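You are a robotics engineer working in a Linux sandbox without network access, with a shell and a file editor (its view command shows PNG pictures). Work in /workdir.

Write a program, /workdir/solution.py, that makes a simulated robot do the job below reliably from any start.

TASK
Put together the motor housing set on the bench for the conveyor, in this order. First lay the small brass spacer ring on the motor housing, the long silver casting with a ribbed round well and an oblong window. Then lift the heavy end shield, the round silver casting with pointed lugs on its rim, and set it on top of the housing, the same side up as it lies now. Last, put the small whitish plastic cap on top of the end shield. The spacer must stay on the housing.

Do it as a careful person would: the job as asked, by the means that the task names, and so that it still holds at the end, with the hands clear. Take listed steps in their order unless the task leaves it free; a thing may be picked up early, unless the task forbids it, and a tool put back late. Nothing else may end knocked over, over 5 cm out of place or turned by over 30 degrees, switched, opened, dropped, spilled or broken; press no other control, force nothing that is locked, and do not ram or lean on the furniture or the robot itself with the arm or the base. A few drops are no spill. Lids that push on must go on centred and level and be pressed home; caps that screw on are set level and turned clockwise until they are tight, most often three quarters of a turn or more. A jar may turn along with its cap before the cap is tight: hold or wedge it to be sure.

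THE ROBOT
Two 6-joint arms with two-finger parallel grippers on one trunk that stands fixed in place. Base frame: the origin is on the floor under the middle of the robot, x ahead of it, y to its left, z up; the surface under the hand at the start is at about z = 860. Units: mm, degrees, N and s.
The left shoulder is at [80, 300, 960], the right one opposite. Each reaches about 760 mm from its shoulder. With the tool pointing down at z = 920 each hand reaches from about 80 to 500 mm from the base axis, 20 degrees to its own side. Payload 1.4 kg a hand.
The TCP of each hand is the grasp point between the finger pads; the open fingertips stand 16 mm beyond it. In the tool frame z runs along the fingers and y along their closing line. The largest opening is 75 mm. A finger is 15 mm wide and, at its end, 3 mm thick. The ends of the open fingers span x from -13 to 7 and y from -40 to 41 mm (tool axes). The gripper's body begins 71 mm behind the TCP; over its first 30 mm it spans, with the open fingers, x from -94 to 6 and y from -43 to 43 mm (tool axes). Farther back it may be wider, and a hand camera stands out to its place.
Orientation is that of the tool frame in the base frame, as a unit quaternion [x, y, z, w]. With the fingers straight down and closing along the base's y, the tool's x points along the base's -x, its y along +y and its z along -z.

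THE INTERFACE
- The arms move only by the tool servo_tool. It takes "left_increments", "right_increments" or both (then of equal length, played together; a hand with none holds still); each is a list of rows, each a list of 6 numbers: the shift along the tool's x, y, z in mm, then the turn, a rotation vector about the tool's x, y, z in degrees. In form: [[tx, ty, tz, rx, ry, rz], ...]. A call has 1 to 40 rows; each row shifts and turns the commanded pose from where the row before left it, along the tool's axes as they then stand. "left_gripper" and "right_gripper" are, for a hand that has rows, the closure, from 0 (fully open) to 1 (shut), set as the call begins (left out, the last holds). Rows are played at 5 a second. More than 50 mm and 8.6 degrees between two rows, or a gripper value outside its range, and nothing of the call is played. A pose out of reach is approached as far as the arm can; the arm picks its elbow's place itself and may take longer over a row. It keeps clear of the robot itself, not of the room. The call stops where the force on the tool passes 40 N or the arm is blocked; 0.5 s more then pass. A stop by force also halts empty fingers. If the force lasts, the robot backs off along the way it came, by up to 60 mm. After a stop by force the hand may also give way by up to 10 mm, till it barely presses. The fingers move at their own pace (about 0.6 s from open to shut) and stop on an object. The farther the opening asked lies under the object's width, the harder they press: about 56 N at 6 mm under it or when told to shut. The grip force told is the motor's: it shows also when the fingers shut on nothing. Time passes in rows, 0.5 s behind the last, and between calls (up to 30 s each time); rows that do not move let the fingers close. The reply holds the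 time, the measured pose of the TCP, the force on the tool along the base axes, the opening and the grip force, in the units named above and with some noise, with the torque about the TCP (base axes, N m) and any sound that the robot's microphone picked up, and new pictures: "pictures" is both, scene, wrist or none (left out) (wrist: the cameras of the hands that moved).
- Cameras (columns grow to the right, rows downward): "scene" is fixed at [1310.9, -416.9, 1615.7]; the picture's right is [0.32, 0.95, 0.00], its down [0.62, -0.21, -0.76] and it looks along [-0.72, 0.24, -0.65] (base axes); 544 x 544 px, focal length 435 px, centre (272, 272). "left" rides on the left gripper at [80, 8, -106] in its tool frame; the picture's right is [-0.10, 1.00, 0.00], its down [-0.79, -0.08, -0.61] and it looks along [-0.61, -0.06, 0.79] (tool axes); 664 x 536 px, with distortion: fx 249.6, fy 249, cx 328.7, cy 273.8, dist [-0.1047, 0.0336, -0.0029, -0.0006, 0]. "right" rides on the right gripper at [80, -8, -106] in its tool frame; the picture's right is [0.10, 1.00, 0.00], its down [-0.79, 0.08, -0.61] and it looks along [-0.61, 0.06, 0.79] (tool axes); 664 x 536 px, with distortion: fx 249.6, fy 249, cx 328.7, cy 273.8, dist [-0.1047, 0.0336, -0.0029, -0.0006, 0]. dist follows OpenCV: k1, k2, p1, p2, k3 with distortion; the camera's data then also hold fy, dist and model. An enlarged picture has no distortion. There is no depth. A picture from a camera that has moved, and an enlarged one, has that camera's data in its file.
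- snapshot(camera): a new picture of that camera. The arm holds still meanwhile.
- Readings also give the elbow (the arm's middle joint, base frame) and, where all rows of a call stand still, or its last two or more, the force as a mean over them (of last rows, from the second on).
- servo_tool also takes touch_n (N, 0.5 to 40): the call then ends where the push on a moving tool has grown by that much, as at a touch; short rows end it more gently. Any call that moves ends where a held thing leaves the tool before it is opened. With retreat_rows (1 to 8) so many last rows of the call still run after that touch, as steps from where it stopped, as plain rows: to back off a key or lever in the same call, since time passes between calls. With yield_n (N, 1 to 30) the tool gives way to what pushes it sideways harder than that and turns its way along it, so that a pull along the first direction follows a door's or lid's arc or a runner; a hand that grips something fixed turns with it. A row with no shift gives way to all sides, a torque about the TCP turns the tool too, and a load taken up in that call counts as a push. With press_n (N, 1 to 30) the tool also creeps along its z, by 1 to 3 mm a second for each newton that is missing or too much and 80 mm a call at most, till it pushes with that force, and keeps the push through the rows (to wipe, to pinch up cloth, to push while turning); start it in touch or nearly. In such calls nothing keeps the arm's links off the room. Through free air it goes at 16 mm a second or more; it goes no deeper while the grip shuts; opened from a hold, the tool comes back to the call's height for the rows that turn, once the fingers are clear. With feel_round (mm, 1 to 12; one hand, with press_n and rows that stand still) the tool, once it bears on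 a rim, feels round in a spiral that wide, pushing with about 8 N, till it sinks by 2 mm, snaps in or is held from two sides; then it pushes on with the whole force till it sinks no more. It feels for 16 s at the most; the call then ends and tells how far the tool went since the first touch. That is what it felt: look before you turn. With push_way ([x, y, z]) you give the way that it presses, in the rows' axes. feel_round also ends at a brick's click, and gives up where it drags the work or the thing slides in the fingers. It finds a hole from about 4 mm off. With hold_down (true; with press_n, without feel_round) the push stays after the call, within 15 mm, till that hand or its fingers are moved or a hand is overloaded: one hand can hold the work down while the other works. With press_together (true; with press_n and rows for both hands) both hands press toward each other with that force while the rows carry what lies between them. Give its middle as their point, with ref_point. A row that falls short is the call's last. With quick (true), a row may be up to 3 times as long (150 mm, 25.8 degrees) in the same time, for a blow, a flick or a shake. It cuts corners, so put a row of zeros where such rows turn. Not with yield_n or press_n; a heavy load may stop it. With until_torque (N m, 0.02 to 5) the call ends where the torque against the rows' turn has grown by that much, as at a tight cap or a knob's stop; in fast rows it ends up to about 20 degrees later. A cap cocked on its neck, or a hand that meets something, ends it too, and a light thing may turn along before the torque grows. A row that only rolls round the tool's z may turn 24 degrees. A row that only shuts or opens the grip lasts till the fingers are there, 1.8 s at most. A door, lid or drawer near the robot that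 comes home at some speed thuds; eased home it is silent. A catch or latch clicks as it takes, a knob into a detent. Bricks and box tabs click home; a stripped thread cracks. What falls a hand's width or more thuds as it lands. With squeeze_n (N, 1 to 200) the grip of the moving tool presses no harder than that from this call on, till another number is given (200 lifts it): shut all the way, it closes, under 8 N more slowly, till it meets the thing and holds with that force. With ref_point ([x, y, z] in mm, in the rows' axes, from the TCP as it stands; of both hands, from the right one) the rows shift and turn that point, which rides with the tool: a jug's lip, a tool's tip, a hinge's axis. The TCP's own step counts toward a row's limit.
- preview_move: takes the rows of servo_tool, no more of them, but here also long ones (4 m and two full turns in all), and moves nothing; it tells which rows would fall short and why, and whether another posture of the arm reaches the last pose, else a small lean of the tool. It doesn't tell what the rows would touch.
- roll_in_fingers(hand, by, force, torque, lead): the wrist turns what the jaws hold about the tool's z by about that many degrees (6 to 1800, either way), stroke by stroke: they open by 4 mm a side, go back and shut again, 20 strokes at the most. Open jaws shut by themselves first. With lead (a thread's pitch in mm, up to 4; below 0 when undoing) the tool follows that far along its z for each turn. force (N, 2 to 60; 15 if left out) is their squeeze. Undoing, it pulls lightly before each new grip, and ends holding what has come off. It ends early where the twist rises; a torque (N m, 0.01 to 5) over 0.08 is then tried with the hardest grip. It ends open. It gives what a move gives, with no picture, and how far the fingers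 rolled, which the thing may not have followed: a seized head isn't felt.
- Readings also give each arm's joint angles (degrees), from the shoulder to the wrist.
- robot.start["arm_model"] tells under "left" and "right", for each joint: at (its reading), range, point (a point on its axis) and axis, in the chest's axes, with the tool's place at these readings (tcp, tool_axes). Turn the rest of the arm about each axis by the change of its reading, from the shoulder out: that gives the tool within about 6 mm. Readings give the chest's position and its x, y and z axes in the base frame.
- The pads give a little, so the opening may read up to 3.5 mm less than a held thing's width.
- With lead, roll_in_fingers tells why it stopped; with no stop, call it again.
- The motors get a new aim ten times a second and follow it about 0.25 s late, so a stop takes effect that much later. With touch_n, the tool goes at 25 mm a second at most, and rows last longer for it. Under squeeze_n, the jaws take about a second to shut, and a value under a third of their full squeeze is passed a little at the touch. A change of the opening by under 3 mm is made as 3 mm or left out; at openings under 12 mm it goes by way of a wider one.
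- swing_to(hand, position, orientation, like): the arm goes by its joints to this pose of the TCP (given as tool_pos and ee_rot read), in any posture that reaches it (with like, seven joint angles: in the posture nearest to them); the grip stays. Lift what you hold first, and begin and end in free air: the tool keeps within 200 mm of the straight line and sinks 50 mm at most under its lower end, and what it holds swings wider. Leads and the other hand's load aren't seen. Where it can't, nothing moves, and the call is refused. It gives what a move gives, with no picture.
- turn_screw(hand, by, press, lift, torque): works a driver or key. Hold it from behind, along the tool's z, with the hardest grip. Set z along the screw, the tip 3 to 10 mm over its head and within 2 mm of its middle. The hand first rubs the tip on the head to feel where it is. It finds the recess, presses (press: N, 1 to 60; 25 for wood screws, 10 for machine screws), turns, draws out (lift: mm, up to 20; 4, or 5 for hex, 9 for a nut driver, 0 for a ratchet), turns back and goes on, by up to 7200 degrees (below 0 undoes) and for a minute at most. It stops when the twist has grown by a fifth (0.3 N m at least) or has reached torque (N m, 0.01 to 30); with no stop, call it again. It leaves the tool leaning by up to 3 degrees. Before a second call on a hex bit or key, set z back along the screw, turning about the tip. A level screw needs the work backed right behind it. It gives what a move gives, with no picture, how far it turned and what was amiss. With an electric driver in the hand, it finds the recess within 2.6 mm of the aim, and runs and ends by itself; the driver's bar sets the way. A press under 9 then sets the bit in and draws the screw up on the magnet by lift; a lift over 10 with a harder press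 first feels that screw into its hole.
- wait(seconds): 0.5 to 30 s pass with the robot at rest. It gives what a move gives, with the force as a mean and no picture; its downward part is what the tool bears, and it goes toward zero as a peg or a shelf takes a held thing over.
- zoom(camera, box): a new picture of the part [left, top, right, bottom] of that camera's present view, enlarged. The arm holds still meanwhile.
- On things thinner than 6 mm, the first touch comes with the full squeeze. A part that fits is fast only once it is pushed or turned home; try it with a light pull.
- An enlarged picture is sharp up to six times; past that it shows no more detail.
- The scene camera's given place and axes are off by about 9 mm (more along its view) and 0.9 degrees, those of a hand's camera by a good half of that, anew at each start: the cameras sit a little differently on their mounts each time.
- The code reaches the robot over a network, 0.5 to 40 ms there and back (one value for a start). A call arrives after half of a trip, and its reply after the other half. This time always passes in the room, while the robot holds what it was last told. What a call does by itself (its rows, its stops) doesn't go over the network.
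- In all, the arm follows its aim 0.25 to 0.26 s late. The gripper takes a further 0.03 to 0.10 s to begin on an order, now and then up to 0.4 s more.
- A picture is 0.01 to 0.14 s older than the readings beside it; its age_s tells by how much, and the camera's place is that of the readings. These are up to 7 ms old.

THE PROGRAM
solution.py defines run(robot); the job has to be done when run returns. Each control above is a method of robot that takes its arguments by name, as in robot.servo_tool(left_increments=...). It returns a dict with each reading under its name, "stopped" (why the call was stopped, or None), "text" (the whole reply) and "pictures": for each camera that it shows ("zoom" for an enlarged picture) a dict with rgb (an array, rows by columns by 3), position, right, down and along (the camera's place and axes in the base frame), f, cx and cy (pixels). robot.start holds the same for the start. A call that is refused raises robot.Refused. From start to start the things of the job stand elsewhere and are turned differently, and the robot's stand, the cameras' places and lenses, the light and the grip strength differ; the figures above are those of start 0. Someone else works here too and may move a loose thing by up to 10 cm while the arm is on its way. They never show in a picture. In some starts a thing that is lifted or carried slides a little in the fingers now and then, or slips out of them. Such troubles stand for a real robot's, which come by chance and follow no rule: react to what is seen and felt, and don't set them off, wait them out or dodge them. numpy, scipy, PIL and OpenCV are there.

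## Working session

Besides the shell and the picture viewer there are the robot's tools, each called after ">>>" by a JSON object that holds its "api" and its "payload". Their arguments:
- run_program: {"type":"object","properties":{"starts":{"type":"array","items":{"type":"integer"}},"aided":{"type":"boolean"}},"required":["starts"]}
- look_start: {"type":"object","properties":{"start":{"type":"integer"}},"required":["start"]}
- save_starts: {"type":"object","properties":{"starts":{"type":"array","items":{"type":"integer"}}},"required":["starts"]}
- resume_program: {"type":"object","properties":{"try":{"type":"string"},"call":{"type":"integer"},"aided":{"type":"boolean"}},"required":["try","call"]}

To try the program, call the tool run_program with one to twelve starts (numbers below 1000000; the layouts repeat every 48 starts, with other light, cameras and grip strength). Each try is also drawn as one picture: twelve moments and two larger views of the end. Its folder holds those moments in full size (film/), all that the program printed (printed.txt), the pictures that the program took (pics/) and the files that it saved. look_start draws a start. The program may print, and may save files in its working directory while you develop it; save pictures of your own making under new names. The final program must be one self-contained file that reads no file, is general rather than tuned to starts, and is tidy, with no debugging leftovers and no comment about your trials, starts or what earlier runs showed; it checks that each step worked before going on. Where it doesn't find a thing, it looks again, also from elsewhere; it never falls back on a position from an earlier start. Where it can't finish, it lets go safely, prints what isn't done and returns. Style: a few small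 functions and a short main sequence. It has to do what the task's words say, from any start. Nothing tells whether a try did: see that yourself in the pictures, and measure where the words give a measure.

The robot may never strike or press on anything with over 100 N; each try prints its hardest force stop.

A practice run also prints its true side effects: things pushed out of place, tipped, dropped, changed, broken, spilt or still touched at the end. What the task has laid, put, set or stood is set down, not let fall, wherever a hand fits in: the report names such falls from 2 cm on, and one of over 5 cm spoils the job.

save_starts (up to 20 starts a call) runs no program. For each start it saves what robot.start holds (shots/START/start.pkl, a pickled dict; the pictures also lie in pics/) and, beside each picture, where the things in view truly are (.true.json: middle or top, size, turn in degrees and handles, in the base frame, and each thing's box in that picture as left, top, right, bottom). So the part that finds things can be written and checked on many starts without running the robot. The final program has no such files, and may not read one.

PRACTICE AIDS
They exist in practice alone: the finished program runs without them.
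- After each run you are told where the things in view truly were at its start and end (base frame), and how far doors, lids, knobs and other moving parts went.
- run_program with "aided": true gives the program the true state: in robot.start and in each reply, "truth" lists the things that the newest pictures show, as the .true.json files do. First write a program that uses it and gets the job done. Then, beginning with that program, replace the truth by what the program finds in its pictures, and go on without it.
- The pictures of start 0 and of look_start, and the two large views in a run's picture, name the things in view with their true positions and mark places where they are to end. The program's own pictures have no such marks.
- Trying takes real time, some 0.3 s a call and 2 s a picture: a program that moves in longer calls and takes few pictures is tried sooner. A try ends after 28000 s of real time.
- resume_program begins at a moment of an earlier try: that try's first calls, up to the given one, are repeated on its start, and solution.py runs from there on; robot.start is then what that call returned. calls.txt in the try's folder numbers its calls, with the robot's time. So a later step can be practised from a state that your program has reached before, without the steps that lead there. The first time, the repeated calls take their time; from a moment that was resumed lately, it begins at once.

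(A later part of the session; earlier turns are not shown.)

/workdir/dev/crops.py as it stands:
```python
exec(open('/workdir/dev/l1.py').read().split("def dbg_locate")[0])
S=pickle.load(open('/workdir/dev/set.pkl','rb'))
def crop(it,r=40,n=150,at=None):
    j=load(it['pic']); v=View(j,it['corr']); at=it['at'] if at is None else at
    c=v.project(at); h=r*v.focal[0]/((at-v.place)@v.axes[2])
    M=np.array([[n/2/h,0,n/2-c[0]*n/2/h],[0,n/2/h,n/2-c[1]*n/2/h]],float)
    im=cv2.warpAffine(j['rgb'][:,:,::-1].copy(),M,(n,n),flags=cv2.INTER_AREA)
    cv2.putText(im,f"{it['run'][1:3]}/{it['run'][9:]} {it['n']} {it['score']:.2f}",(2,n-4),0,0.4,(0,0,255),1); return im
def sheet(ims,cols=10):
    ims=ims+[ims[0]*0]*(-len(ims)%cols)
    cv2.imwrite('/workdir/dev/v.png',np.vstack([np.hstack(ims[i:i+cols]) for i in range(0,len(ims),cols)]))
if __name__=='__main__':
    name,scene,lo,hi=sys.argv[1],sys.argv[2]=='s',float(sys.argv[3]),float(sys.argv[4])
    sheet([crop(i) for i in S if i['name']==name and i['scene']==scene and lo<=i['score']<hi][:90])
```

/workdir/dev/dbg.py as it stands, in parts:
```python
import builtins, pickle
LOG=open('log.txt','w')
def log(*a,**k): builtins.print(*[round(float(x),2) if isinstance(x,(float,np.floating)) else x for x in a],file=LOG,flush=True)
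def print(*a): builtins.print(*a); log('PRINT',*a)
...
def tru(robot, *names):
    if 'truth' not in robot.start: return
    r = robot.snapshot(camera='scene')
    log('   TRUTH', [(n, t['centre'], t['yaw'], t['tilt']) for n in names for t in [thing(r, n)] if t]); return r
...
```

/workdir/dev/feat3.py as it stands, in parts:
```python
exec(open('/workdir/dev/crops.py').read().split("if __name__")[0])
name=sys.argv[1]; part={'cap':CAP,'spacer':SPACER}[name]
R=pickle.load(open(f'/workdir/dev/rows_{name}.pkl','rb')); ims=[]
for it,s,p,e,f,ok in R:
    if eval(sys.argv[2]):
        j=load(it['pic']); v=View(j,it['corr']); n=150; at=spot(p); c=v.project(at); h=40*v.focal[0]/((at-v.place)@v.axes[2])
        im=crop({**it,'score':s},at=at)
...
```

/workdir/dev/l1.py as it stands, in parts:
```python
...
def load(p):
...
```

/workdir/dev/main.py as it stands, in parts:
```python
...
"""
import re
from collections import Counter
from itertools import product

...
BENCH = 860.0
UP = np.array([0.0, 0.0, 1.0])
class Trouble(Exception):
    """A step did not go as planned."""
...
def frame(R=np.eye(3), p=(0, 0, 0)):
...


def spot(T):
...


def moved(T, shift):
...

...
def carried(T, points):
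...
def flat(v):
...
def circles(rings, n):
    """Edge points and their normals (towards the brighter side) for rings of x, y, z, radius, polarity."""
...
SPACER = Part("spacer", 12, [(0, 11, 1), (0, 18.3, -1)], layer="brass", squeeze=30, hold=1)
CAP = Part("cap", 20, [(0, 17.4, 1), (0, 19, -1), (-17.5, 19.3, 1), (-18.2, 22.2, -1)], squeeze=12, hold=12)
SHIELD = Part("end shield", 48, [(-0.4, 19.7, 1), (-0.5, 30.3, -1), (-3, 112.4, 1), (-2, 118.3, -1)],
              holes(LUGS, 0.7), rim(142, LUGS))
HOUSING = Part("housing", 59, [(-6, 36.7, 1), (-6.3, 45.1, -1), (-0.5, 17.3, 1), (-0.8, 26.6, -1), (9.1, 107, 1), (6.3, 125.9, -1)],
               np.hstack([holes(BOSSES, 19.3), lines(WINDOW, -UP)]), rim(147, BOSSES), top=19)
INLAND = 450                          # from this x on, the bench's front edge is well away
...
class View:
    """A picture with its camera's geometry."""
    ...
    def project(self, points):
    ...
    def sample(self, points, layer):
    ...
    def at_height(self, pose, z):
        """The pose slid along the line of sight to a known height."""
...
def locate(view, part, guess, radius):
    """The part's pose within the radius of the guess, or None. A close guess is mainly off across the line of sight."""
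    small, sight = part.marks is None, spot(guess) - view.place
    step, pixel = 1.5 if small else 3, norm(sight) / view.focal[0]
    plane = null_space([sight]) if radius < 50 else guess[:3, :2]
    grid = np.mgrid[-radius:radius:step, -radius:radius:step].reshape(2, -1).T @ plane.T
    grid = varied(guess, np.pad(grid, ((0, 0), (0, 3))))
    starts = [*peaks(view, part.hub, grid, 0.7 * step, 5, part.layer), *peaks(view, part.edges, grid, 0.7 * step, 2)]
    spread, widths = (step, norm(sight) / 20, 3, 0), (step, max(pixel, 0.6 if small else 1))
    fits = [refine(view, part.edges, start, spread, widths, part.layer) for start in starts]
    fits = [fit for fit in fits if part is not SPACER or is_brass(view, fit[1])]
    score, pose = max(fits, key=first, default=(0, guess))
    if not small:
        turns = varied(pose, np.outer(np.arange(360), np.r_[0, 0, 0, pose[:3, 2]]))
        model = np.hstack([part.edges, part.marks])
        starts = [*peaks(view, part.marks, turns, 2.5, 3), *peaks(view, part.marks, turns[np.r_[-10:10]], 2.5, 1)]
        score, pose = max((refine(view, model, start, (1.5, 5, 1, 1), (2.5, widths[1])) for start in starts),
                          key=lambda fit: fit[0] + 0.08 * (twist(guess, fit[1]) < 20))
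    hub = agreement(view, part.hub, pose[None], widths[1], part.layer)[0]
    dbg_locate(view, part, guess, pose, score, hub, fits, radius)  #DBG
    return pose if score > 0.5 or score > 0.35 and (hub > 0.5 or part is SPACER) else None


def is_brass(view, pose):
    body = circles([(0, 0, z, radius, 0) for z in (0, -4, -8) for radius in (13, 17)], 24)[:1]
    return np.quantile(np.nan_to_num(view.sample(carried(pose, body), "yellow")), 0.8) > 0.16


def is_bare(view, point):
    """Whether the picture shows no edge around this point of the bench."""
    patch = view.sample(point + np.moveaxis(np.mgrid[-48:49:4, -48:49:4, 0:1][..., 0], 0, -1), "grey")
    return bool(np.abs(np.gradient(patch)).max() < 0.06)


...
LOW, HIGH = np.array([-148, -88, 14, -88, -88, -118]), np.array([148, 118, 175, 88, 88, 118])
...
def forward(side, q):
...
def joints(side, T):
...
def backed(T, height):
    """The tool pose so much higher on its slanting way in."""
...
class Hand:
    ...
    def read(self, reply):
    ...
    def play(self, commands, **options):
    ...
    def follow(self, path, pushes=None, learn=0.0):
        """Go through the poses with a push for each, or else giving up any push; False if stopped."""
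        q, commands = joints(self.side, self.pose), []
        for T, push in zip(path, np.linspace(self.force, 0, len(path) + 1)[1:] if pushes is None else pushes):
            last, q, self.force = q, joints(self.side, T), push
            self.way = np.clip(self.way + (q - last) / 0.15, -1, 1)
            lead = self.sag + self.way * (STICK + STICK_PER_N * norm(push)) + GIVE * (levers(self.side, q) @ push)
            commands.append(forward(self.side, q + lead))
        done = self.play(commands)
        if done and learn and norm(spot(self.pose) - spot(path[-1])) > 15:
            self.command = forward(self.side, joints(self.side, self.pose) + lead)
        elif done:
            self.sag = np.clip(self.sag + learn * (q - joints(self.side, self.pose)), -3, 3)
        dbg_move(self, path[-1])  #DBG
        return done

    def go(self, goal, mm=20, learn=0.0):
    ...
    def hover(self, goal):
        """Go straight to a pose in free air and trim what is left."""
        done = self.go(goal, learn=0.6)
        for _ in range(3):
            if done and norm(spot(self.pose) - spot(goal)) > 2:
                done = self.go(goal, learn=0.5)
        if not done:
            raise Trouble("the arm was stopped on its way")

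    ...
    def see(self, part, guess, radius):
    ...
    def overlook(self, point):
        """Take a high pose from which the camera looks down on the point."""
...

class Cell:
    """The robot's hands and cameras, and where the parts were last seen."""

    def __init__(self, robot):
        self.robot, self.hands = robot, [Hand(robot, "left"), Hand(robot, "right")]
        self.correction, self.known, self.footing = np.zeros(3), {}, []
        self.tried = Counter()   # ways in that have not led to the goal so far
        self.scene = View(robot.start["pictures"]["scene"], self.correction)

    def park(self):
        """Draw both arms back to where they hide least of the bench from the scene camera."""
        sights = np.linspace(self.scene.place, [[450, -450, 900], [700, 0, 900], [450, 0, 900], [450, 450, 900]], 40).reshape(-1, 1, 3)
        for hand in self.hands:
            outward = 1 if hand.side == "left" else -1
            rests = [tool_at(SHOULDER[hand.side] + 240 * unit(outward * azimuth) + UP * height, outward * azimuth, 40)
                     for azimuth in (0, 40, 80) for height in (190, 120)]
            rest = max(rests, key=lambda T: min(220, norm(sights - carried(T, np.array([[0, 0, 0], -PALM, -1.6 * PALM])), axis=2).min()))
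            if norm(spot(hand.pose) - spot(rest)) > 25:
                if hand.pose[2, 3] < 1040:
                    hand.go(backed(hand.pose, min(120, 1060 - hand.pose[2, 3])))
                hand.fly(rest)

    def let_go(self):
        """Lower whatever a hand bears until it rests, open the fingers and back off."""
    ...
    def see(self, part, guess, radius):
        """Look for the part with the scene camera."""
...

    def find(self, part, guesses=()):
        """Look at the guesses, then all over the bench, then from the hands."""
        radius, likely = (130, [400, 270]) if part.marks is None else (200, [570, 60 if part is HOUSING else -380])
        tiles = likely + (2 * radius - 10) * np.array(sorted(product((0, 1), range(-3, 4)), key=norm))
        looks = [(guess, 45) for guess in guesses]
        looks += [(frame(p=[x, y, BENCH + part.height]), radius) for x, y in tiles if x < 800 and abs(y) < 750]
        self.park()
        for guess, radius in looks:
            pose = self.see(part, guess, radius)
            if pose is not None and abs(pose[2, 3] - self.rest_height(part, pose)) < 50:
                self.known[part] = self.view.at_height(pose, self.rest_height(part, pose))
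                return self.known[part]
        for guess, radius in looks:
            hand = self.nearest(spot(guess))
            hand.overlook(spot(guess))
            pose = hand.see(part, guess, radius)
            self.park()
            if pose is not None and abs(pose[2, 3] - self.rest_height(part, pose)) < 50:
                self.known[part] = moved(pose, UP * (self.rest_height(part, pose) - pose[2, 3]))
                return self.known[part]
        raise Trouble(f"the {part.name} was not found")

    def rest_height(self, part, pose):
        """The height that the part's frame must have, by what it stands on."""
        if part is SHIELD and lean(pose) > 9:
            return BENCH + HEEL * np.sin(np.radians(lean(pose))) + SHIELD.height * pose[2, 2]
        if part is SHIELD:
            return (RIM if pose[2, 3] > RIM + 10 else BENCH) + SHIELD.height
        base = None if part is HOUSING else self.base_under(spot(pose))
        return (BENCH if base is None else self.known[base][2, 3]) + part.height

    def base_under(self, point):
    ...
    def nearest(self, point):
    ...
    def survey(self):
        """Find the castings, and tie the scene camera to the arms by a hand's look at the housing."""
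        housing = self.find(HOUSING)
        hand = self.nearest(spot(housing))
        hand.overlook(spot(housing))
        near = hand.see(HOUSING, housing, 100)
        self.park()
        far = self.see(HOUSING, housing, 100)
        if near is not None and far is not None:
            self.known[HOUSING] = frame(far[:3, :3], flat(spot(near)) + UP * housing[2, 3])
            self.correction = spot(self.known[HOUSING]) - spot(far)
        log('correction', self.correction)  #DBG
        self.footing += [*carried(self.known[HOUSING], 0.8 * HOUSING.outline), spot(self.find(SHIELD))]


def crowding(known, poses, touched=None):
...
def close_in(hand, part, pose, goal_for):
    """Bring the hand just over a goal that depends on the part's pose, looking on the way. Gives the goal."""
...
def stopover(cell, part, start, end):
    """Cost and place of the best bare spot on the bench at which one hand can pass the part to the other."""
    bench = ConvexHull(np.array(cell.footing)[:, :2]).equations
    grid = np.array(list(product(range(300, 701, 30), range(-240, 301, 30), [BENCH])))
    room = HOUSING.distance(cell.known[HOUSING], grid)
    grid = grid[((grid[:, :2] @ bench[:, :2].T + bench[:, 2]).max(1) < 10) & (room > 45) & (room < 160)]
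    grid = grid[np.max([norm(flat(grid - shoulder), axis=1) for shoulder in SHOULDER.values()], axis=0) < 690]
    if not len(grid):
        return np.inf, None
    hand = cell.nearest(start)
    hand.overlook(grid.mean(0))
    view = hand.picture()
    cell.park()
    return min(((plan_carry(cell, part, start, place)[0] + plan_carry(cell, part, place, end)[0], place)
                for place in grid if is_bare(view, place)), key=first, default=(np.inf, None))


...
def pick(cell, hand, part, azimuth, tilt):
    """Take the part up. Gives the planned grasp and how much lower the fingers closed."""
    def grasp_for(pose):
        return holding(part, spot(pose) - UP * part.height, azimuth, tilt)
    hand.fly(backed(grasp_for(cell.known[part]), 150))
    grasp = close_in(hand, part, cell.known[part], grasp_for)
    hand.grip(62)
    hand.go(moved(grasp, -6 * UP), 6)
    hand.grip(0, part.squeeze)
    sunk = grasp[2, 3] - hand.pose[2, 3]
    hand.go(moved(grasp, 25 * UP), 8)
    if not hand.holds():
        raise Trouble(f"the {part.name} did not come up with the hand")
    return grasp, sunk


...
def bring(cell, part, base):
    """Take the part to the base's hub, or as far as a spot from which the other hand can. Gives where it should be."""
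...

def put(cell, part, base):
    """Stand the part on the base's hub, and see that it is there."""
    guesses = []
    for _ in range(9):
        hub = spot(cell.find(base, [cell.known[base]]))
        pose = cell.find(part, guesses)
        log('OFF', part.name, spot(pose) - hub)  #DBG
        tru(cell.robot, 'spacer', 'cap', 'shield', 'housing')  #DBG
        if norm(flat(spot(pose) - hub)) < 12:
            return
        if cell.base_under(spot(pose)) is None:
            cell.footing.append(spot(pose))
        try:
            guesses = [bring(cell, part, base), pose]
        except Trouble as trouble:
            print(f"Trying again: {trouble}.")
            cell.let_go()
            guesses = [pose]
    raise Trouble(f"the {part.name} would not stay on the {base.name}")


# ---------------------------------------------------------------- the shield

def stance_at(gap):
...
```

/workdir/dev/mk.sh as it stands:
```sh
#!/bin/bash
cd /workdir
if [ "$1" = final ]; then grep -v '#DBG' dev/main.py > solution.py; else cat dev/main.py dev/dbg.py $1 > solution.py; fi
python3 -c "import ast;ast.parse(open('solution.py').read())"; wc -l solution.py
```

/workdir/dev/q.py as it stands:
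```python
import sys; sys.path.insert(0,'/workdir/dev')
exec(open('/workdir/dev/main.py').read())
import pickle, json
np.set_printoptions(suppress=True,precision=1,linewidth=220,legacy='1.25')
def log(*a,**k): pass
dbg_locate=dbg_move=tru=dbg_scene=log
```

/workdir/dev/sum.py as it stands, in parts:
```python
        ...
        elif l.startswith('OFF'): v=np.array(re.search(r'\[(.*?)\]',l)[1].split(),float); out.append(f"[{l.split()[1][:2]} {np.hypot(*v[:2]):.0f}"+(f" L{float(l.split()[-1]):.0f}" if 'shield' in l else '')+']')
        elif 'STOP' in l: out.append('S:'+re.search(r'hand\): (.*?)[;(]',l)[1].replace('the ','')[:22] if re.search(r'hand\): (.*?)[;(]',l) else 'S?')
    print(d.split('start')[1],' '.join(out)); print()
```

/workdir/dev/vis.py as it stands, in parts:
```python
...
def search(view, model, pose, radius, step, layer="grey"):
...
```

```bash
cd /workdir && python3 dev/feat3.py spacer "(it['run'][1:3]+'/'+it['run'][9:],it['n']) in [('36/2',7),('36/2',12),('36/2',16),('36/2',20),('37/15',10),('37/22',8),('37/7',10),('38/25',12),('38/25',18),('38/25',21),('38/27',22),('37/9',12),('38/30',8),('38/27',10),('38/25',16),('36/2',19)]"; grep -h "LOC.* spacer" runs/03[678]*/log.txt | awk '{for(i=1;i<=NF;i++) if($i=="score") s=$(i+1); if (s>0 && s<0.55) print}' | cut -c1-170
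```

```text
36
 LOC 7 spacer from [387.  22. 971.] at [527.  192.9 864.4] d [13.9  7.2 -7.6] lean 2.61 yaw -0.0 score 0.5 hub 0.5 [0.5, 0.15]
 LOC 8 spacer from [419.  53. 918.] at [502.1 190.7 859.6] d [-25.   -2.2  -4.8] lean 10.98 yaw -0.77 score 0.14 hub 0.14 [0.14]
 LOC 11 spacer from [312.  47. 991.] at [474.1 187.5 866.2] d [14.6  5.1 -5.8] lean 1.43 yaw -0.0 score 0.54 hub 0.54 [0.54, 0.13, 0.15, 0.14]
 LOC 12 spacer from [350.  73. 941.] at [479.1 192.2 866.8] d [5.1 4.8 0.6] lean 6.65 yaw -0.27 score 0.47 hub 0.47 [0.47, 0.33, 0.16, 0.25, 0.1]
 LOC 7 spacer from [ 504. -811. 1787.] at [ 436.6   13.  1001.6] d [  36.6 -257.   129.6] lean 33.37 yaw -4.16 score 0.14 hub 0.14 [0.13, 0.14, 0.13]
 LOC 10 spacer from [358.   2. 953.] at [449.1 127.5 872.9] d [2.7 1.3 0.2] lean 5.69 yaw -0.17 score 0.5 hub 0.5 [0.5, 0.33, 0.12, 0.15, 0.08]
 LOC 8 spacer from [ 311.    6. 1002.] at [458.1 141.3 879.6] d [5.5 9.5 7.6] lean 2.88 yaw 0.01 score 0.54 hub 0.54 [0.54, 0.22, 0.14, 0.18, 0.13]
 LOC 9 spacer from [192. 387. 981.] at [377.  488.5 864.6] d [ 8.   7.5 -7.4] lean 0.68 yaw 0.0 score 0.53 hub 0.53 [0.53, 0.21, 0.12, 0.15]
 LOC 7 spacer from [376.  12. 979.] at [489.4 172.  887.3] d [-8.1  8.7 15.3] lean 4.67 yaw -0.08 score 0.53 hub 0.53 [0.53, 0.19, 0.11, 0.13, 0.17]
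 LOC 8 spacer from [388.  39. 945.] at [489.7 170.8 885.1] d [ 0.4 -1.2 -2.2] lean 2.9 yaw -0.11 score 0.48 hub 0.48 [0.48, 0.35, 0.03, 0.15, 0.1]
 LOC 7 spacer from [ 851. -883. 1593.] at [250.3 289.  842.2] d [-149.7   19.   -29.8] lean 6.47 yaw 0.17 score 0.13 hub 0.13 [0.13]
 LOC 12 spacer from [ 851. -883. 1593.] at [383.3 130.4 791.2] d [-68.1  48.4 -80.8] lean 5.79 yaw -0.18 score 0.18 hub 0.18 [0.18]
 LOC 12 spacer from [1311.  -84. 1505.] at [354.1   0.2 833.5] d [-12.7 -49.1 -38.5] lean 3.01 yaw -0.04 score 0.51 hub 0.51 [0.21, 0.51]
 LOC 12 spacer from [409. 167. 936.] at [543.9 103.1 887.5] d [-15.4   7.6  22.1] lean 13.11 yaw -0.58 score 0.36 hub 0.36 [0.36, 0.3]
 LOC 14 spacer from [1117.  135. 1749.] at [543.8  65.4 751. ] d [ -16.7  -27.3 -121. ] lean 50.18 yaw -5.23 score 0.11 hub 0.11 [0.11]
 LOC 21 spacer from [563. 213. 937.] at [630.1  67.7 872.3] d [-2.   9.4  3.7] lean 7.41 yaw -0.31 score 0.53 hub 0.53 [0.53, 0.37, 0.21, 0.29]
 LOC 8 spacer from [1378. -402. 1480.] at [300.3 537.  885.5] d [-99.7  17.   13.5] lean 9.99 yaw -0.18 score 0.3 hub 0.3 [0.3]
 LOC 12 spacer from [1378. -402. 1480.] at [550.9 246.8 867.1] d [-6.2  4.9 -4.9] lean 0.7 yaw 0.0 score 0.54 hub 0.54 [0.54, 0.14, 0.16, 0.15, 0.13]
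 LOC 14 spacer from [1378. -402. 1480.] at [551.  246.8 867.2] d [-6.5  5.1 -4.8] lean 0.71 yaw 0.0 score 0.54 hub 0.54 [0.54, 0.16, 0.16, 0.16, 0.16]
 LOC 16 spacer from [1378. -402. 1480.] at [551.7 246.3 867.7] d [-5.9  4.6 -4.3] lean 0.68 yaw 0.0 score 0.54 hub 0.54 [0.54, 0.16, 0.16, 0.14, 0.14]
 LOC 22 spacer from [417.  55. 941.] at [532.1 165.8 884.7] d [-2.9  1.1 -1.4] lean 2.13 yaw -0.06 score 0.5 hub 0.5 [0.5, 0.28, 0.15, 0.12]
```

View /workdir/dev/v.png

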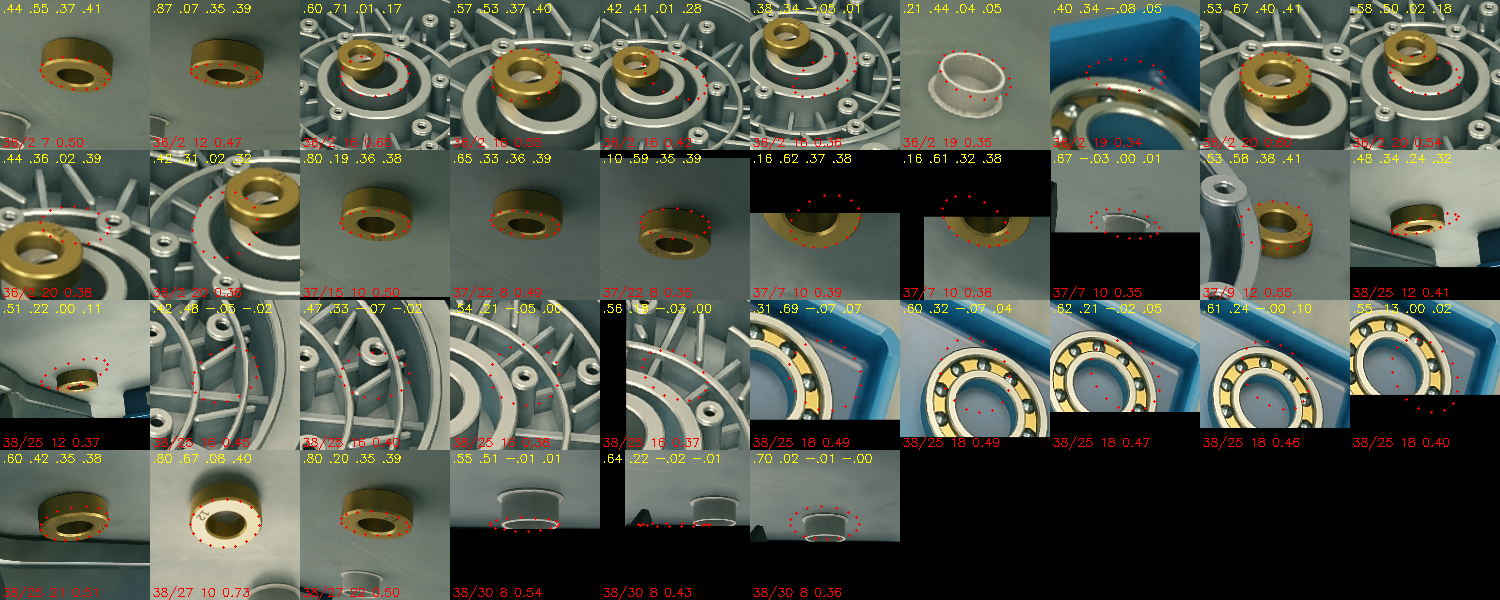

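```bash
cd /workdir && cat > dev/feat4.py <<'E'
exec(open('/workdir/dev/l1.py').read().split("def dbg_locate")[0])
R=pickle.load(open(f'/workdir/dev/rows_spacer.pkl','rb')); out=[]
body = circles([(0, 0, z, radius, 0) for z in (0, -4, -8) for radius in (13, 17)], 24)[:1]
for it,s,p,e,f,ok in R:
    v=View(load(it['pic']),it['corr']); y=np.nan_to_num(v.sample(carried(p,body),'yellow'))
    true=it['score']>0.45 and norm(spot(p)-it['at'])<8
    out.append((true,y.mean(),np.quantile(y,.6),np.quantile(y,.7),np.quantile(y,.8),s,it['run'],it['n']))
T=sorted([o for o in out if o[0]],key=lambda o:o[1]); F=sorted([o for o in out if not o[0] and o[4]<0.33],key=lambda o:-o[1])
for o in T[:10]+F[:12]: print(o[0],*[f'{x:.2f}' for x in o[1:6]],o[6:])
print(np.min([o[1:5] for o in T],0).round(2).tolist(),len(T))
E
python3 dev/feat4.py
```

```text
True 0.19 0.19 0.19 0.20 0.95 ('036_start14', 7)
True 0.24 0.23 0.24 0.24 0.96 ('037_start20', 13)
True 0.24 0.18 0.35 0.38 0.89 ('038_start27', 18)
True 0.25 0.25 0.29 0.30 0.84 ('037_start20', 21)
True 0.26 0.30 0.35 0.38 0.90 ('036_start13', 7)
True 0.26 0.37 0.38 0.39 0.58 ('037_start7', 14)
True 0.26 0.28 0.28 0.29 0.88 ('037_start15', 21)
True 0.27 0.26 0.30 0.31 0.73 ('037_start20', 20)
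True 0.28 0.27 0.27 0.31 0.85 ('037_start16', 7)
True 0.28 0.39 0.39 0.39 0.58 ('037_start7', 18)
False 0.27 0.28 0.29 0.29 0.96 ('037_start21', 9)
False 0.19 0.26 0.28 0.32 0.41 ('038_start25', 12)
False 0.17 0.27 0.29 0.31 0.39 ('036_start2', 21)
False 0.17 0.30 0.31 0.32 0.40 ('036_start2', 22)
False 0.16 0.24 0.24 0.25 0.99 ('037_start20', 10)
False 0.12 0.24 0.29 0.29 0.48 ('037_start21', 15)
False 0.09 0.09 0.23 0.29 0.45 ('037_start15', 24)
False 0.09 0.17 0.24 0.30 0.45 ('037_start15', 25)
False 0.09 0.06 0.23 0.31 0.63 ('038_start28', 12)
False 0.09 0.04 0.10 0.31 0.48 ('036_start5', 12)
False 0.09 0.07 0.20 0.28 0.44 ('036_start8', 12)
False 0.09 0.03 0.09 0.33 0.42 ('036_start5', 12)
[0.1899999976158142, 0.18000000715255737, 0.1899999976158142, 0.20000000298023224] 160
```

```bash
cd /workdir && grep -n "stopover\|PLAN\|PRINT\|TRUTH" runs/038_start27/log.txt | cut -c1-220 | head -40; grep -h stopover runs/03[678]*/log.txt | cut -c1-80
```

```text
19:   TRUTH [('spacer', [556.0, 247.0, 866.0], -45.0, 0), ('cap', [652.0, 263.0, 870.0], 76.0, 0), ('shield', [523.0, -444.0, 884.0], 9.0, 0), ('housing', [696.0, -66.0, 899.0], -175.0, 0)]
22:stopover 84.86 [540. 150. 860.] direct inf
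23:PLAN spacer 9.6 left 24 -3.34 -2.65 [557.2 242.  860. ] [540. 150. 860.]
28:PRINT Trying again: the spacer is not where it was.
34:   TRUTH [('spacer', [556.0, 247.0, 866.0], -45.0, 0), ('cap', [652.0, 263.0, 870.0], 76.0, 0), ('shield', [523.0, -444.0, 884.0], 9.0, 0), ('housing', [696.0, -66.0, 899.0], -175.0, 0)]
37:stopover inf None direct inf
38:PLAN spacer inf left 24 6.69 -57.83 [557.5 241.7 860. ] [650.1 -71.2 919. ]
39:PRINT Trying again: the spacer cannot be brought to its place.
43:   TRUTH [('spacer', [556.0, 247.0, 866.0], -45.0, 0), ('cap', [652.0, 263.0, 870.0], 76.0, 0), ('shield', [523.0, -444.0, 884.0], 9.0, 0), ('housing', [696.0, -66.0, 899.0], -175.0, 0)]
46:stopover inf None direct inf
47:PLAN spacer inf left 24 6.68 -57.83 [557.5 241.7 860. ] [650.2 -71.2 919. ]
48:PRINT Trying again: the spacer cannot be brought to its place.
52:   TRUTH [('spacer', [556.0, 247.0, 866.0], -45.0, 0), ('cap', [652.0, 263.0, 870.0], 76.0, 0), ('shield', [523.0, -444.0, 884.0], 9.0, 0), ('housing', [696.0, -66.0, 899.0], -175.0, 0)]
55:stopover 88.83 [540. 150. 860.] direct inf
56:PLAN spacer 13.58 left 24 6.68 -12.65 [557.5 241.7 860. ] [540. 150. 860.]
82:   TRUTH [('spacer', [532.0, 154.0, 866.0], -75.0, 0), ('cap', [652.0, 263.0, 870.0], 76.0, 0), ('shield', [523.0, -444.0, 884.0], 9.0, 0), ('housing', [696.0, -66.0, 899.0], -175.0, 0)]
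83:PLAN spacer 69.42 right 44 -3.64 -1.19 [532.9 151.  860. ] [650.2 -71.2 919. ]
122:   TRUTH [('spacer', [656.0, -67.0, 923.0], -95.0, 0), ('cap', [652.0, 263.0, 870.0], 76.0, 0), ('shield', [523.0, -444.0, 884.0], 9.0, 0), ('housing', [696.0, -66.0, 899.0], -175.0, 0)]
126:   TRUTH [('spacer', [656.0, -67.0, 923.0], -95.0, 0), ('cap', [652.0, 263.0, 870.0], 76.0, 0), ('shield', [523.0, -444.0, 884.0], 9.0, 0), ('housing', [696.0, -66.0, 899.0], -175.0, 0)]
127:PLAN shield 42.08 right gap 56 tilt 36.0 steps 23 end [ 564.7 -298.3  953.6]
141:   TRUTH [('spacer', [656.0, -67.0, 923.0], -95.0, 0), ('shield', [570.0, -302.0, 932.0], 13.0, 18), ('housing', [696.0, -66.0, 899.0], -175.0, 0)]
149:   TRUTH [('spacer', [656.0, -67.0, 923.0], -95.0, 0), ('cap', [652.0, 263.0, 870.0], 76.0, 0), ('shield', [570.0, -302.0, 932.0], 13.0, 18), ('housing', [696.0, -66.0, 899.0], -175.0, 0)]
150:PLAN shield 22.0 right gap 238 tilt 44.0 steps 21 end [650.2 -71.2 986. ]
175:   TRUTH [('spacer', [656.0, -67.0, 923.0], -95.0, 0), ('shield', [655.0, -85.0, 962.0], 15.0, 0), ('housing', [696.0, -66.0, 899.0], -175.0, 0)]
183:   TRUTH [('spacer', [656.0, -67.0, 923.0], -95.0, 0), ('cap', [652.0, 263.0, 870.0], 76.0, 0), ('shield', [655.0, -84.0, 962.0], 15.0, 0), ('housing', [696.0, -66.0, 899.0], -175.0, 0)]
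184:PLAN shield 24.0 right gap 238 tilt 48.0 steps 2 end [650.2 -71.2 986. ]
198:   TRUTH [('spacer', [656.0, -67.0, 923.0], -95.0, 0), ('shield', [650.0, -75.0, 962.0], 10.0, 0), ('housing', [696.0, -66.0, 899.0], -175.0, 0)]
207:   TRUTH [('spacer', [656.0, -67.0, 923.0], -95.0, 0), ('cap', [652.0, 263.0, 870.0], 76.0, 0), ('shield', [650.0, -75.0, 962.0], 10.0, 0), ('housing', [696.0, -66.0, 899.0], -175.0, 0)]
214:   TRUTH [('spacer', [656.0, -67.0, 923.0], -95.0, 0), ('cap', [652.0, 263.0, 870.0], 76.0, 0), ('shield', [650.0, -75.0, 962.0], 10.0, 0), ('housing', [696.0, -66.0, 899.0], -175.0, 0)]
217:stopover 72.53 [540. 180. 860.] direct inf
218:PLAN cap 16.0 left 40 4.17 4.04 [652.7 256.8 860. ] [540. 180. 860.]
258:   TRUTH [('cap', [537.0, 179.0, 870.0], 66.0, 0), ('shield', [650.0, -75.0, 962.0], 10.0, 0), ('housing', [696.0, -66.0, 899.0], -175.0, 0)]
259:PLAN cap 57.04 right 56 -4.85 -0.37 [541.9 179.4 860. ] [650.7 -80.7 986. ]
304:PRINT Not done: the cap on the end shield (the end shield was not found).
stopover 34.0 [450. 120. 860.] direct inf
stopover 48.99 [540. 120. 860.] direct 137.48
stopover 74.58 [540.  90. 860.] direct inf
stopover 36.94 [450.  60. 860.] direct inf
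stopover 51.86 [390.  60. 860.] direct inf
stopover 53.53 [420. -60. 860.] direct inf
stopover 53.53 [420. -30. 860.] direct inf
stopover 56.79 [ 450. -120.  860.] direct inf
stopover 58.46 [390.  60. 860.] direct inf
stopover 58.52 [ 450. -120.  860.] direct inf
stopover 61.86 [390.  60. 860.] direct inf
stopover 63.53 [390.  60. 860.] direct inf
stopover 66.79 [420. -60. 860.] direct inf
stopover 123.89 [420. 120. 860.] direct 120.95
stopover 84.86 [540. 150. 860.] direct inf
stopover inf None direct inf
stopover inf None direct inf
stopover 88.83 [540. 150. 860.] direct inf
stopover 72.53 [540. 180. 860.] direct inf
```

```bash
cd /workdir && sed -n 1,60p runs/038_start27/log.txt | grep -n "correction\|mount\|LOC [1-5] " | cut -c1-200; ls runs/038_start27/pics | grep "left.png" | head; grep -n "" runs/038_start27/calls.txt | sed -n 18,60p | tr '\n' ';'
```

```text
5: LOC 1 housing from [1396. -405. 1508.] at [668.6 -74.9 947.7] d [  98.6 -134.9   28.7] lean 0.36 yaw -175.65 score 0.73 hub 0.85 [0.81, 0.17, 0.2, 0.21, 0.25, 0.81, 0.26]
7:mount right None 0.48
8: LOC 2 housing from [ 339. -190. 1163.] at [650.3 -71.2 947.3] d [ 18.9 -13.2  28.3] lean 3.38 yaw -177.9 score 0.58 hub 0.74 [0.75, 0.21, 0.15, 0.21, 0.1, 0.24, 0.75]
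10: LOC 3 housing from [1396. -405. 1508.] at [667.9 -74.6 947.3] d [ 36.5 -16.6  28.3] lean 0.45 yaw -175.59 score 0.7 hub 0.85 [0.84, 0.2, 0.17, 0.23, 0.16, 0.84, 0.2]
11:correction [-17.6   3.4 -28.3]
12: LOC 4 end shield from [1378. -402. 1480.] at [ 509.1 -444.8  902.1] d [-60.9 -64.8  -5.9] lean 0.6 yaw 9.03 score 0.69 hub 0.74 [0.7, 0.26, 0.25, 0.22, 0.25, 0.7, 0.26]
13: LOC 5 housing from [1378. -402. 1480.] at [649.1 -70.7 918.2] d [-1.2  0.5 -0.8] lean 0.48 yaw -175.59 score 0.69 hub 0.86 [0.85, 0.19, 0.15, 0.01, 0.23, 0.85, 0.22]
26:mount left [-1.3 -2.2  2. ] 0.9
000_left.png
026_left.png
034_left.png
045_left.png
053_left.png
061_left.png
067_left.png
073_left.png
243_left.png
248_left.png
18:18 23.7 s zoom;19:19 24.1 s snapshot;20:20 25.9 s servo_tool;21:21 26.9 s wait;22:22 26.9 s snapshot;23:23 28.7 s servo_tool;24:24 31.5 s servo_tool;25:25 32.9 s servo_tool;26:26 33.9 s wait;27:27 33.9 s zoom;28:28 35.0 s wait;29:29 35.0 s snapshot;30:30 36.0 s wait;31:31 36.0 s zoom;32:32 37.9 s servo_tool;33:33 39.9 s servo_tool;34:34 39.9 s zoom;35:35 41.2 s zoom;36:36 41.4 s snapshot;37:37 43.3 s servo_tool;38:38 44.3 s wait;39:39 44.3 s snapshot;40:40 46.0 s servo_tool;41:41 46.0 s zoom;42:42 47.4 s zoom;43:43 47.6 s snapshot;44:44 49.5 s servo_tool;45:45 50.5 s wait;46:46 50.5 s snapshot;47:47 52.3 s servo_tool;48:48 52.3 s zoom;49:49 53.6 s zoom;50:50 53.9 s snapshot;51:51 55.7 s servo_tool;52:52 56.7 s wait;53:53 56.7 s snapshot;54:54 58.5 s servo_tool;55:55 61.4 s servo_tool;56:56 62.7 s servo_tool;57:57 63.7 s wait;58:58 63.7 s snapshot;59:59 64.8 s wait;60:60 64.8 s zoom;
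```

```bash
cd /workdir && cat > dev/bare.py <<'E'
exec(open('/workdir/dev/l1.py').read().split("def dbg_locate")[0])
ims=[]
for f in sys.argv[1:]:
    j=load(f); v=View(j,np.zeros(3)); im=j['rgb'][:,:,::-1].copy()
    grid=np.array(list(product(range(300, 701, 30), range(-240, 301, 30), [BENCH])))
    for g in grid:
        patch = v.sample(g + np.moveaxis(np.mgrid[-48:49:4, -48:49:4, 0:1][..., 0], 0, -1), "grey"); m=np.abs(np.gradient(patch)).max()
        p=v.project(g)
        if np.isfinite(m): cv2.circle(im,(int(p[0]),int(p[1])),3,(0,255,0) if m<0.06 else (0,255,255) if m<0.1 else (0,0,255),-1)
    ims.append(im)
cv2.imwrite('/workdir/dev/v.png',np.hstack(ims))
E
python3 dev/bare.py runs/038_start27/pics/026_left.png runs/038_start27/pics/045_left.png
```

```text
(no output)
```

View /workdir/dev/v.png

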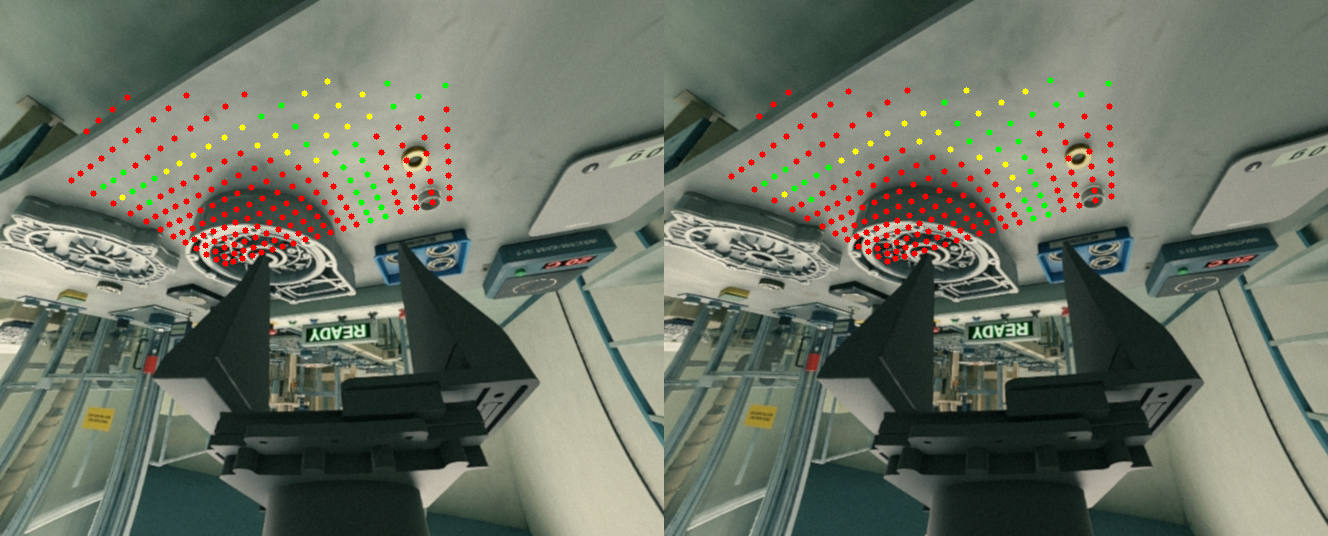

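```bash
cd /workdir && python3 - <<'E'
s=open('dev/main.py').read()
def rep(a,b):
    global s
    assert s.count(a)==1,(s.count(a),a)
    s=s.replace(a,b)
rep('''    return np.quantile(np.nan_to_num(view.sample(carried(pose, body), "yellow")), 0.8) > 0.16''','''    return np.nan_to_num(view.sample(carried(pose, body), "yellow")).mean() > 0.115''')
rep('''    return pose if score > 0.5 or score > 0.35 and (hub > 0.5 or part is SPACER) else None''',
'''    return pose if score > (0.38 if hub > 0.5 or part is SPACER else 0.5 if small else 0.42) else None''')
rep('''.max() < 0.06)''','''.max() < 0.11)''')
rep('''grid = grid[((grid[:, :2] @ bench[:, :2].T + bench[:, 2]).max(1) < 10) & (room > 45) & (room < 160)]''',
'''on_bench = ((grid[:, :2] @ bench[:, :2].T + bench[:, 2]).max(1) < 10) | (grid[:, 0] > INLAND)
    grid = grid[on_bench & (room > 45) & (room < 160)]''')
# joints clipped, resync
rep('''            commands.append(forward(self.side, q + lead))
        done = self.play(commands)
        if done and learn and norm(spot(self.pose) - spot(path[-1])) > 15:''','''            commands.append(forward(self.side, np.clip(q + lead, LOW + 1, HIGH - 1)))
        done = self.play(commands)
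        if done and learn and norm(spot(self.pose) - spot(path[-1])) > 15:''')
rep('''            short = re.search(r"out of reach.*?row (\\d+)", reply["text"])
            if reply["stopped"]:
                self.command, self.force = self.pose, np.zeros(3)
            else:
                self.command = poses[i + int(short[1]) if short else min(i + 40, len(rows))]
            if reply["stopped"] or short:
                return False
        return True''','''            if reply["stopped"] or "out of reach" in reply["text"]:
                self.command, self.force = self.pose, np.zeros(3)
                return False
        self.command = poses[-1]
        return True''')
rep("import re\n","")
rep('''        if not done:
            raise Trouble("the arm was stopped on its way")''','''        if not done or norm(spot(self.pose) - spot(goal)) > 8:
            raise Trouble("the arm did not get to its place")''')
# find
a=s.index('    def find(self, part'); b=s.index('    def rest_height')
s=s[:a]+'''    def spy(self, part, guesses=()):
        """Look for the part with the scene camera: at the guesses, then all over the bench. Tells whether it was seen."""
        self.park()
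        for guess, radius in places_to_look(part, guesses):
            pose = self.see(part, guess, radius)
            if self.stands(part, pose):
                pose = self.view.at_height(pose, self.rest_height(part, pose))
                if all(norm(spot(pose) - spot(other)) > 25 for other in self.doubted):
                    self.known[part] = pose
                    return True
        return False

    def find(self, part, guesses=()):
        """Look for the part with the scene camera, then from the hands. Gives its pose."""
        if self.spy(part, guesses):
            return self.known[part]
        for guess, radius in places_to_look(part, guesses):
            hand = self.nearest(spot(guess))
            hand.overlook(spot(guess))
            pose = hand.see(part, guess, radius)
            self.park()
            if self.stands(part, pose):
                self.known[part] = moved(pose, UP * (self.rest_height(part, pose) - pose[2, 3]))
                return self.known[part]
        raise Trouble(f"the {part.name} was not found")

    def stands(self, part, pose):
        return pose is not None and abs(pose[2, 3] - self.rest_height(part, pose)) < 50

'''+s[b:]
rep('''class Cell:
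''','''def places_to_look(part, guesses):
    """Poses and radii: the guesses, then tiles that cover the bench from the part's usual side on."""
    radius, likely = (130, [400, 270]) if part.marks is None else (200, [570, 60 if part is HOUSING else -380])
    tiles = likely + (2 * radius - 10) * np.array(sorted(product((0, 1), range(-3, 4)), key=norm))
    tiles = [frame(p=[x, y, BENCH + part.height]) for x, y in tiles if x < 800 and abs(y) < 750]
    return [(guess, 45) for guess in guesses] + [(tile, radius) for tile in tiles]


class Cell:
''')
rep('''        self.tried = Counter()   # ways in that have not led to the goal so far
''','''        self.tried = Counter()   # ways in that have not led to the goal so far
        self.doubted = []        # the scene camera's finds that a hand's camera did not bear out
''')
rep('''    grasp = close_in(hand, part, cell.known[part], grasp_for)
''','''    cell.doubted.append(cell.known[part])
    grasp = close_in(hand, part, cell.known[part], grasp_for)
    cell.doubted.pop()
''')
rep('''        self.footing += [*carried(self.known[HOUSING], 0.8 * HOUSING.outline), spot(self.find(SHIELD))]
''','''        self.footing += [*carried(self.known[HOUSING], 0.8 * HOUSING.outline), spot(self.find(SHIELD))]
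        self.spy(CAP)
''')
a=s.index('def put(cell'); b=s.index('# ---------------------------------------------------------------- the shield')
s=s[:a]+'''def put(cell, part, base):
    """Stand the part on the base's hub, and see that it is there."""
    guesses = [cell.known[part]] if part in cell.known else []
    for tries_left in range(10, -1, -1):
        cell.spy(base, [cell.known[base]])
        pose = cell.find(part, guesses)
        log('OFF', part.name, spot(pose) - spot(cell.known[base]))  #DBG
        tru(cell.robot, 'spacer', 'cap', 'shield', 'housing')  #DBG
        if norm(flat(spot(pose) - spot(cell.known[base]))) < 12:
            return
        if not tries_left:
            raise Trouble(f"the {part.name} would not stay on the {base.name}")
        if cell.base_under(spot(pose)) is None:
            cell.footing.append(spot(pose))
        try:
            guesses = [bring(cell, part, base), pose]
        except Trouble as trouble:
            print(f"Trying again: {trouble}.")
            cell.let_go()
            guesses = [pose]


'''+s[b:]
rep('''                    hand.go(backed(hand.pose, min(120, 1060 - hand.pose[2, 3])))''','''                    hand.go(backed(hand.pose, min(120, 1060 - hand.pose[2, 3])))''')
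open('dev/main.py','w').write(s)
E
grep -h "out of reach" -r runs/038_start30/*.txt | head -3; grep -n "re\.\(search\|match\)" dev/main.py; sed -i 's/^import builtins, pickle/import builtins, pickle, re/' dev/dbg.py; sed -i 's/^import pickle, json/import pickle, json, re/' dev/q.py
python3 - <<'E'
import glob,re,numpy as np
# final hover errors: last move before a hand LOC
out=[]
for f in glob.glob('/workdir/runs/03[678]_*/log.txt'):
    L=open(f).read().split('\n')
    for a,b in zip(L,L[1:]):
        if b.startswith(' LOC') and 't=' in a and 'err' in a:
            z=float(re.search(r'from \[(.*?)\]',b)[1].split()[2])
            g=float(re.search(r'goal \[(.*?)\]',a)[1].split()[2])
            if z<1140 and g<1100: out.append((np.linalg.norm(np.array(re.search(r'err \[(.*?)\]',a)[1].split(),float)),f[14:26]))
out.sort(); print(len(out),[ (round(a,1),b) for a,b in out[-25:]])
E
```

```text
498 [(np.float64(2.3), '036_start1/l'), (np.float64(2.4), '037_start20/'), (np.float64(2.4), '037_start12/'), (np.float64(2.5), '038_start25/'), (np.float64(2.6), '038_start30/'), (np.float64(2.6), '036_start5/l'), (np.float64(2.9), '037_start19/'), (np.float64(3.0), '037_start18/'), (np.float64(3.1), '036_start10/'), (np.float64(3.1), '037_start12/'), (np.float64(3.2), '037_start6/l'), (np.float64(3.3), '038_start29/'), (np.float64(3.4), '038_start24/'), (np.float64(4.0), '037_start17/'), (np.float64(4.0), '036_start14/'), (np.float64(4.2), '037_start20/'), (np.float64(4.3), '037_start15/'), (np.float64(4.7), '037_start12/'), (np.float64(5.1), '037_start9/l'), (np.float64(7.2), '036_start5/l'), (np.float64(9.0), '037_start19/'), (np.float64(11.2), '038_start30/'), (np.float64(11.4), '038_start30/'), (np.float64(12.2), '038_start30/'), (np.float64(12.4), '038_start30/')]
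```

```bash
cd /workdir && python3 - <<'E'
s=open('dev/main.py').read()
def rep(a,b):
    global s
    assert s.count(a)==1,(s.count(a),a)
    s=s.replace(a,b)
rep('''            if reply["stopped"] or "out of reach" in reply["text"]:
                self.command, self.force = self.pose, np.zeros(3)
                return False
        self.command = poses[-1]
        return True''','''            short = re.search(r"out of reach.*?row (\\d+)", reply["text"])
            if reply["stopped"]:
                self.command, self.force = self.pose, np.zeros(3)
            else:
                self.command = poses[i + int(short[1]) if short else min(i + 40, len(rows))]
            if reply["stopped"] or short:
                return False
        return True''')
rep("from collections import Counter\n","import re\nfrom collections import Counter\n")
rep('''        if done and learn and norm(spot(self.pose) - spot(path[-1])) > 15:
            self.command = forward(self.side, joints(self.side, self.pose) + lead)
        elif done:
            self.sag = np.clip(self.sag + learn * (q - joints(self.side, self.pose)), -3, 3)
''','''        if done and learn and (norm(spot(self.pose) - spot(path[-1])) > 20 or np.abs(self.sag).max() > 3):
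            self.command, self.sag = forward(self.side, joints(self.side, self.pose) + lead - self.sag), np.zeros(6)
            log('RESYNC')  #DBG
        elif done:
            self.sag = self.sag + learn * (q - joints(self.side, self.pose))
''')
open('dev/main.py','w').write(s)
E
python3 - <<'E'
import glob,re,numpy as np
out=[]
for f in glob.glob('/workdir/runs/03[678]_*/log.txt'):
    for l in open(f):
        m=re.search(r't=(\S+) (.)  goal \[(.*?)\] err \[(.*?)\].*ff \[(.*?)\].*dq \[(.*?)\].* w (\S+)',l)
        if m and float(m[7])>70 and 'STOP' not in l:
            out.append((np.linalg.norm(np.array(m[4].split(),float)),np.abs(np.array(m[6].split(),float)).max(),f[14:26],m[1]))
E_=np.array([o[:2] for o in out]); print(len(out),np.quantile(E_,[.5,.9,.99,1],axis=0).round(1))
for o in sorted(out)[-25:]: print(np.round(o[:2],1),o[2:])
E
sed -i 's/            out.append(.S/&/' dev/sum.py; python3 - <<'E'
s=open('/workdir/dev/sum.py').read()
s=s.replace("        elif 'STOP' in l:","        elif l.startswith('RESYNC'): out.append('R')\n        elif 'ODD row' in l: out.append('short')\n        elif 'STOP' in l:")
open('/workdir/dev/sum.py','w').write(s)
E
dev/mk.sh
```

```text
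2035 [[ 2.5  0.8]
 [ 5.6  1.6]
 [16.   5.1]
 [37.  19.6]]
[14.8  4.5] ('038_start30/', '5.5')
[14.9  5. ] ('038_start30/', '93.4')
[15.3  3.5] ('038_start30/', '43.2')
[15.5  3.4] ('038_start30/', '94.1')
[16.2  0.6] ('038_start30/', '11.0')
[16.5  0.6] ('038_start23/', '8.1')
[16.8  0.6] ('038_start23/', '2.5')
[17.6  0.8] ('038_start30/', '80.1')
[18.1  0.8] ('037_start17/', '151.5')
[18.3  0.6] ('038_start30/', '78.0')
[18.4  2.6] ('038_start30/', '82.2')
[19.3  2.4] ('037_start19/', '322.9')
[20.3  3.2] ('036_start5/l', '252.1')
[21.   2.6] ('037_start20/', '340.6')
[21.8  3.2] ('037_start19/', '273.2')
[22.2  5.9] ('038_start23/', '3.4')
[22.2  2.9] ('037_start20/', '331.3')
[23.8 19.6] ('037_start19/', '121.2')
[23.9  9.5] ('037_start17/', '141.6')
[25.7  2.3] ('037_start20/', '402.1')
[29.5  2.9] ('038_start30/', '6.3')
[32.1  3.1] ('038_start23/', '0.8')
[32.8  3.2] ('038_start30/', '0.8')
[34.   3.3] ('037_start19/', '128.1')
[37.   8.9] ('037_start19/', '108.2')
937 solution.py
```

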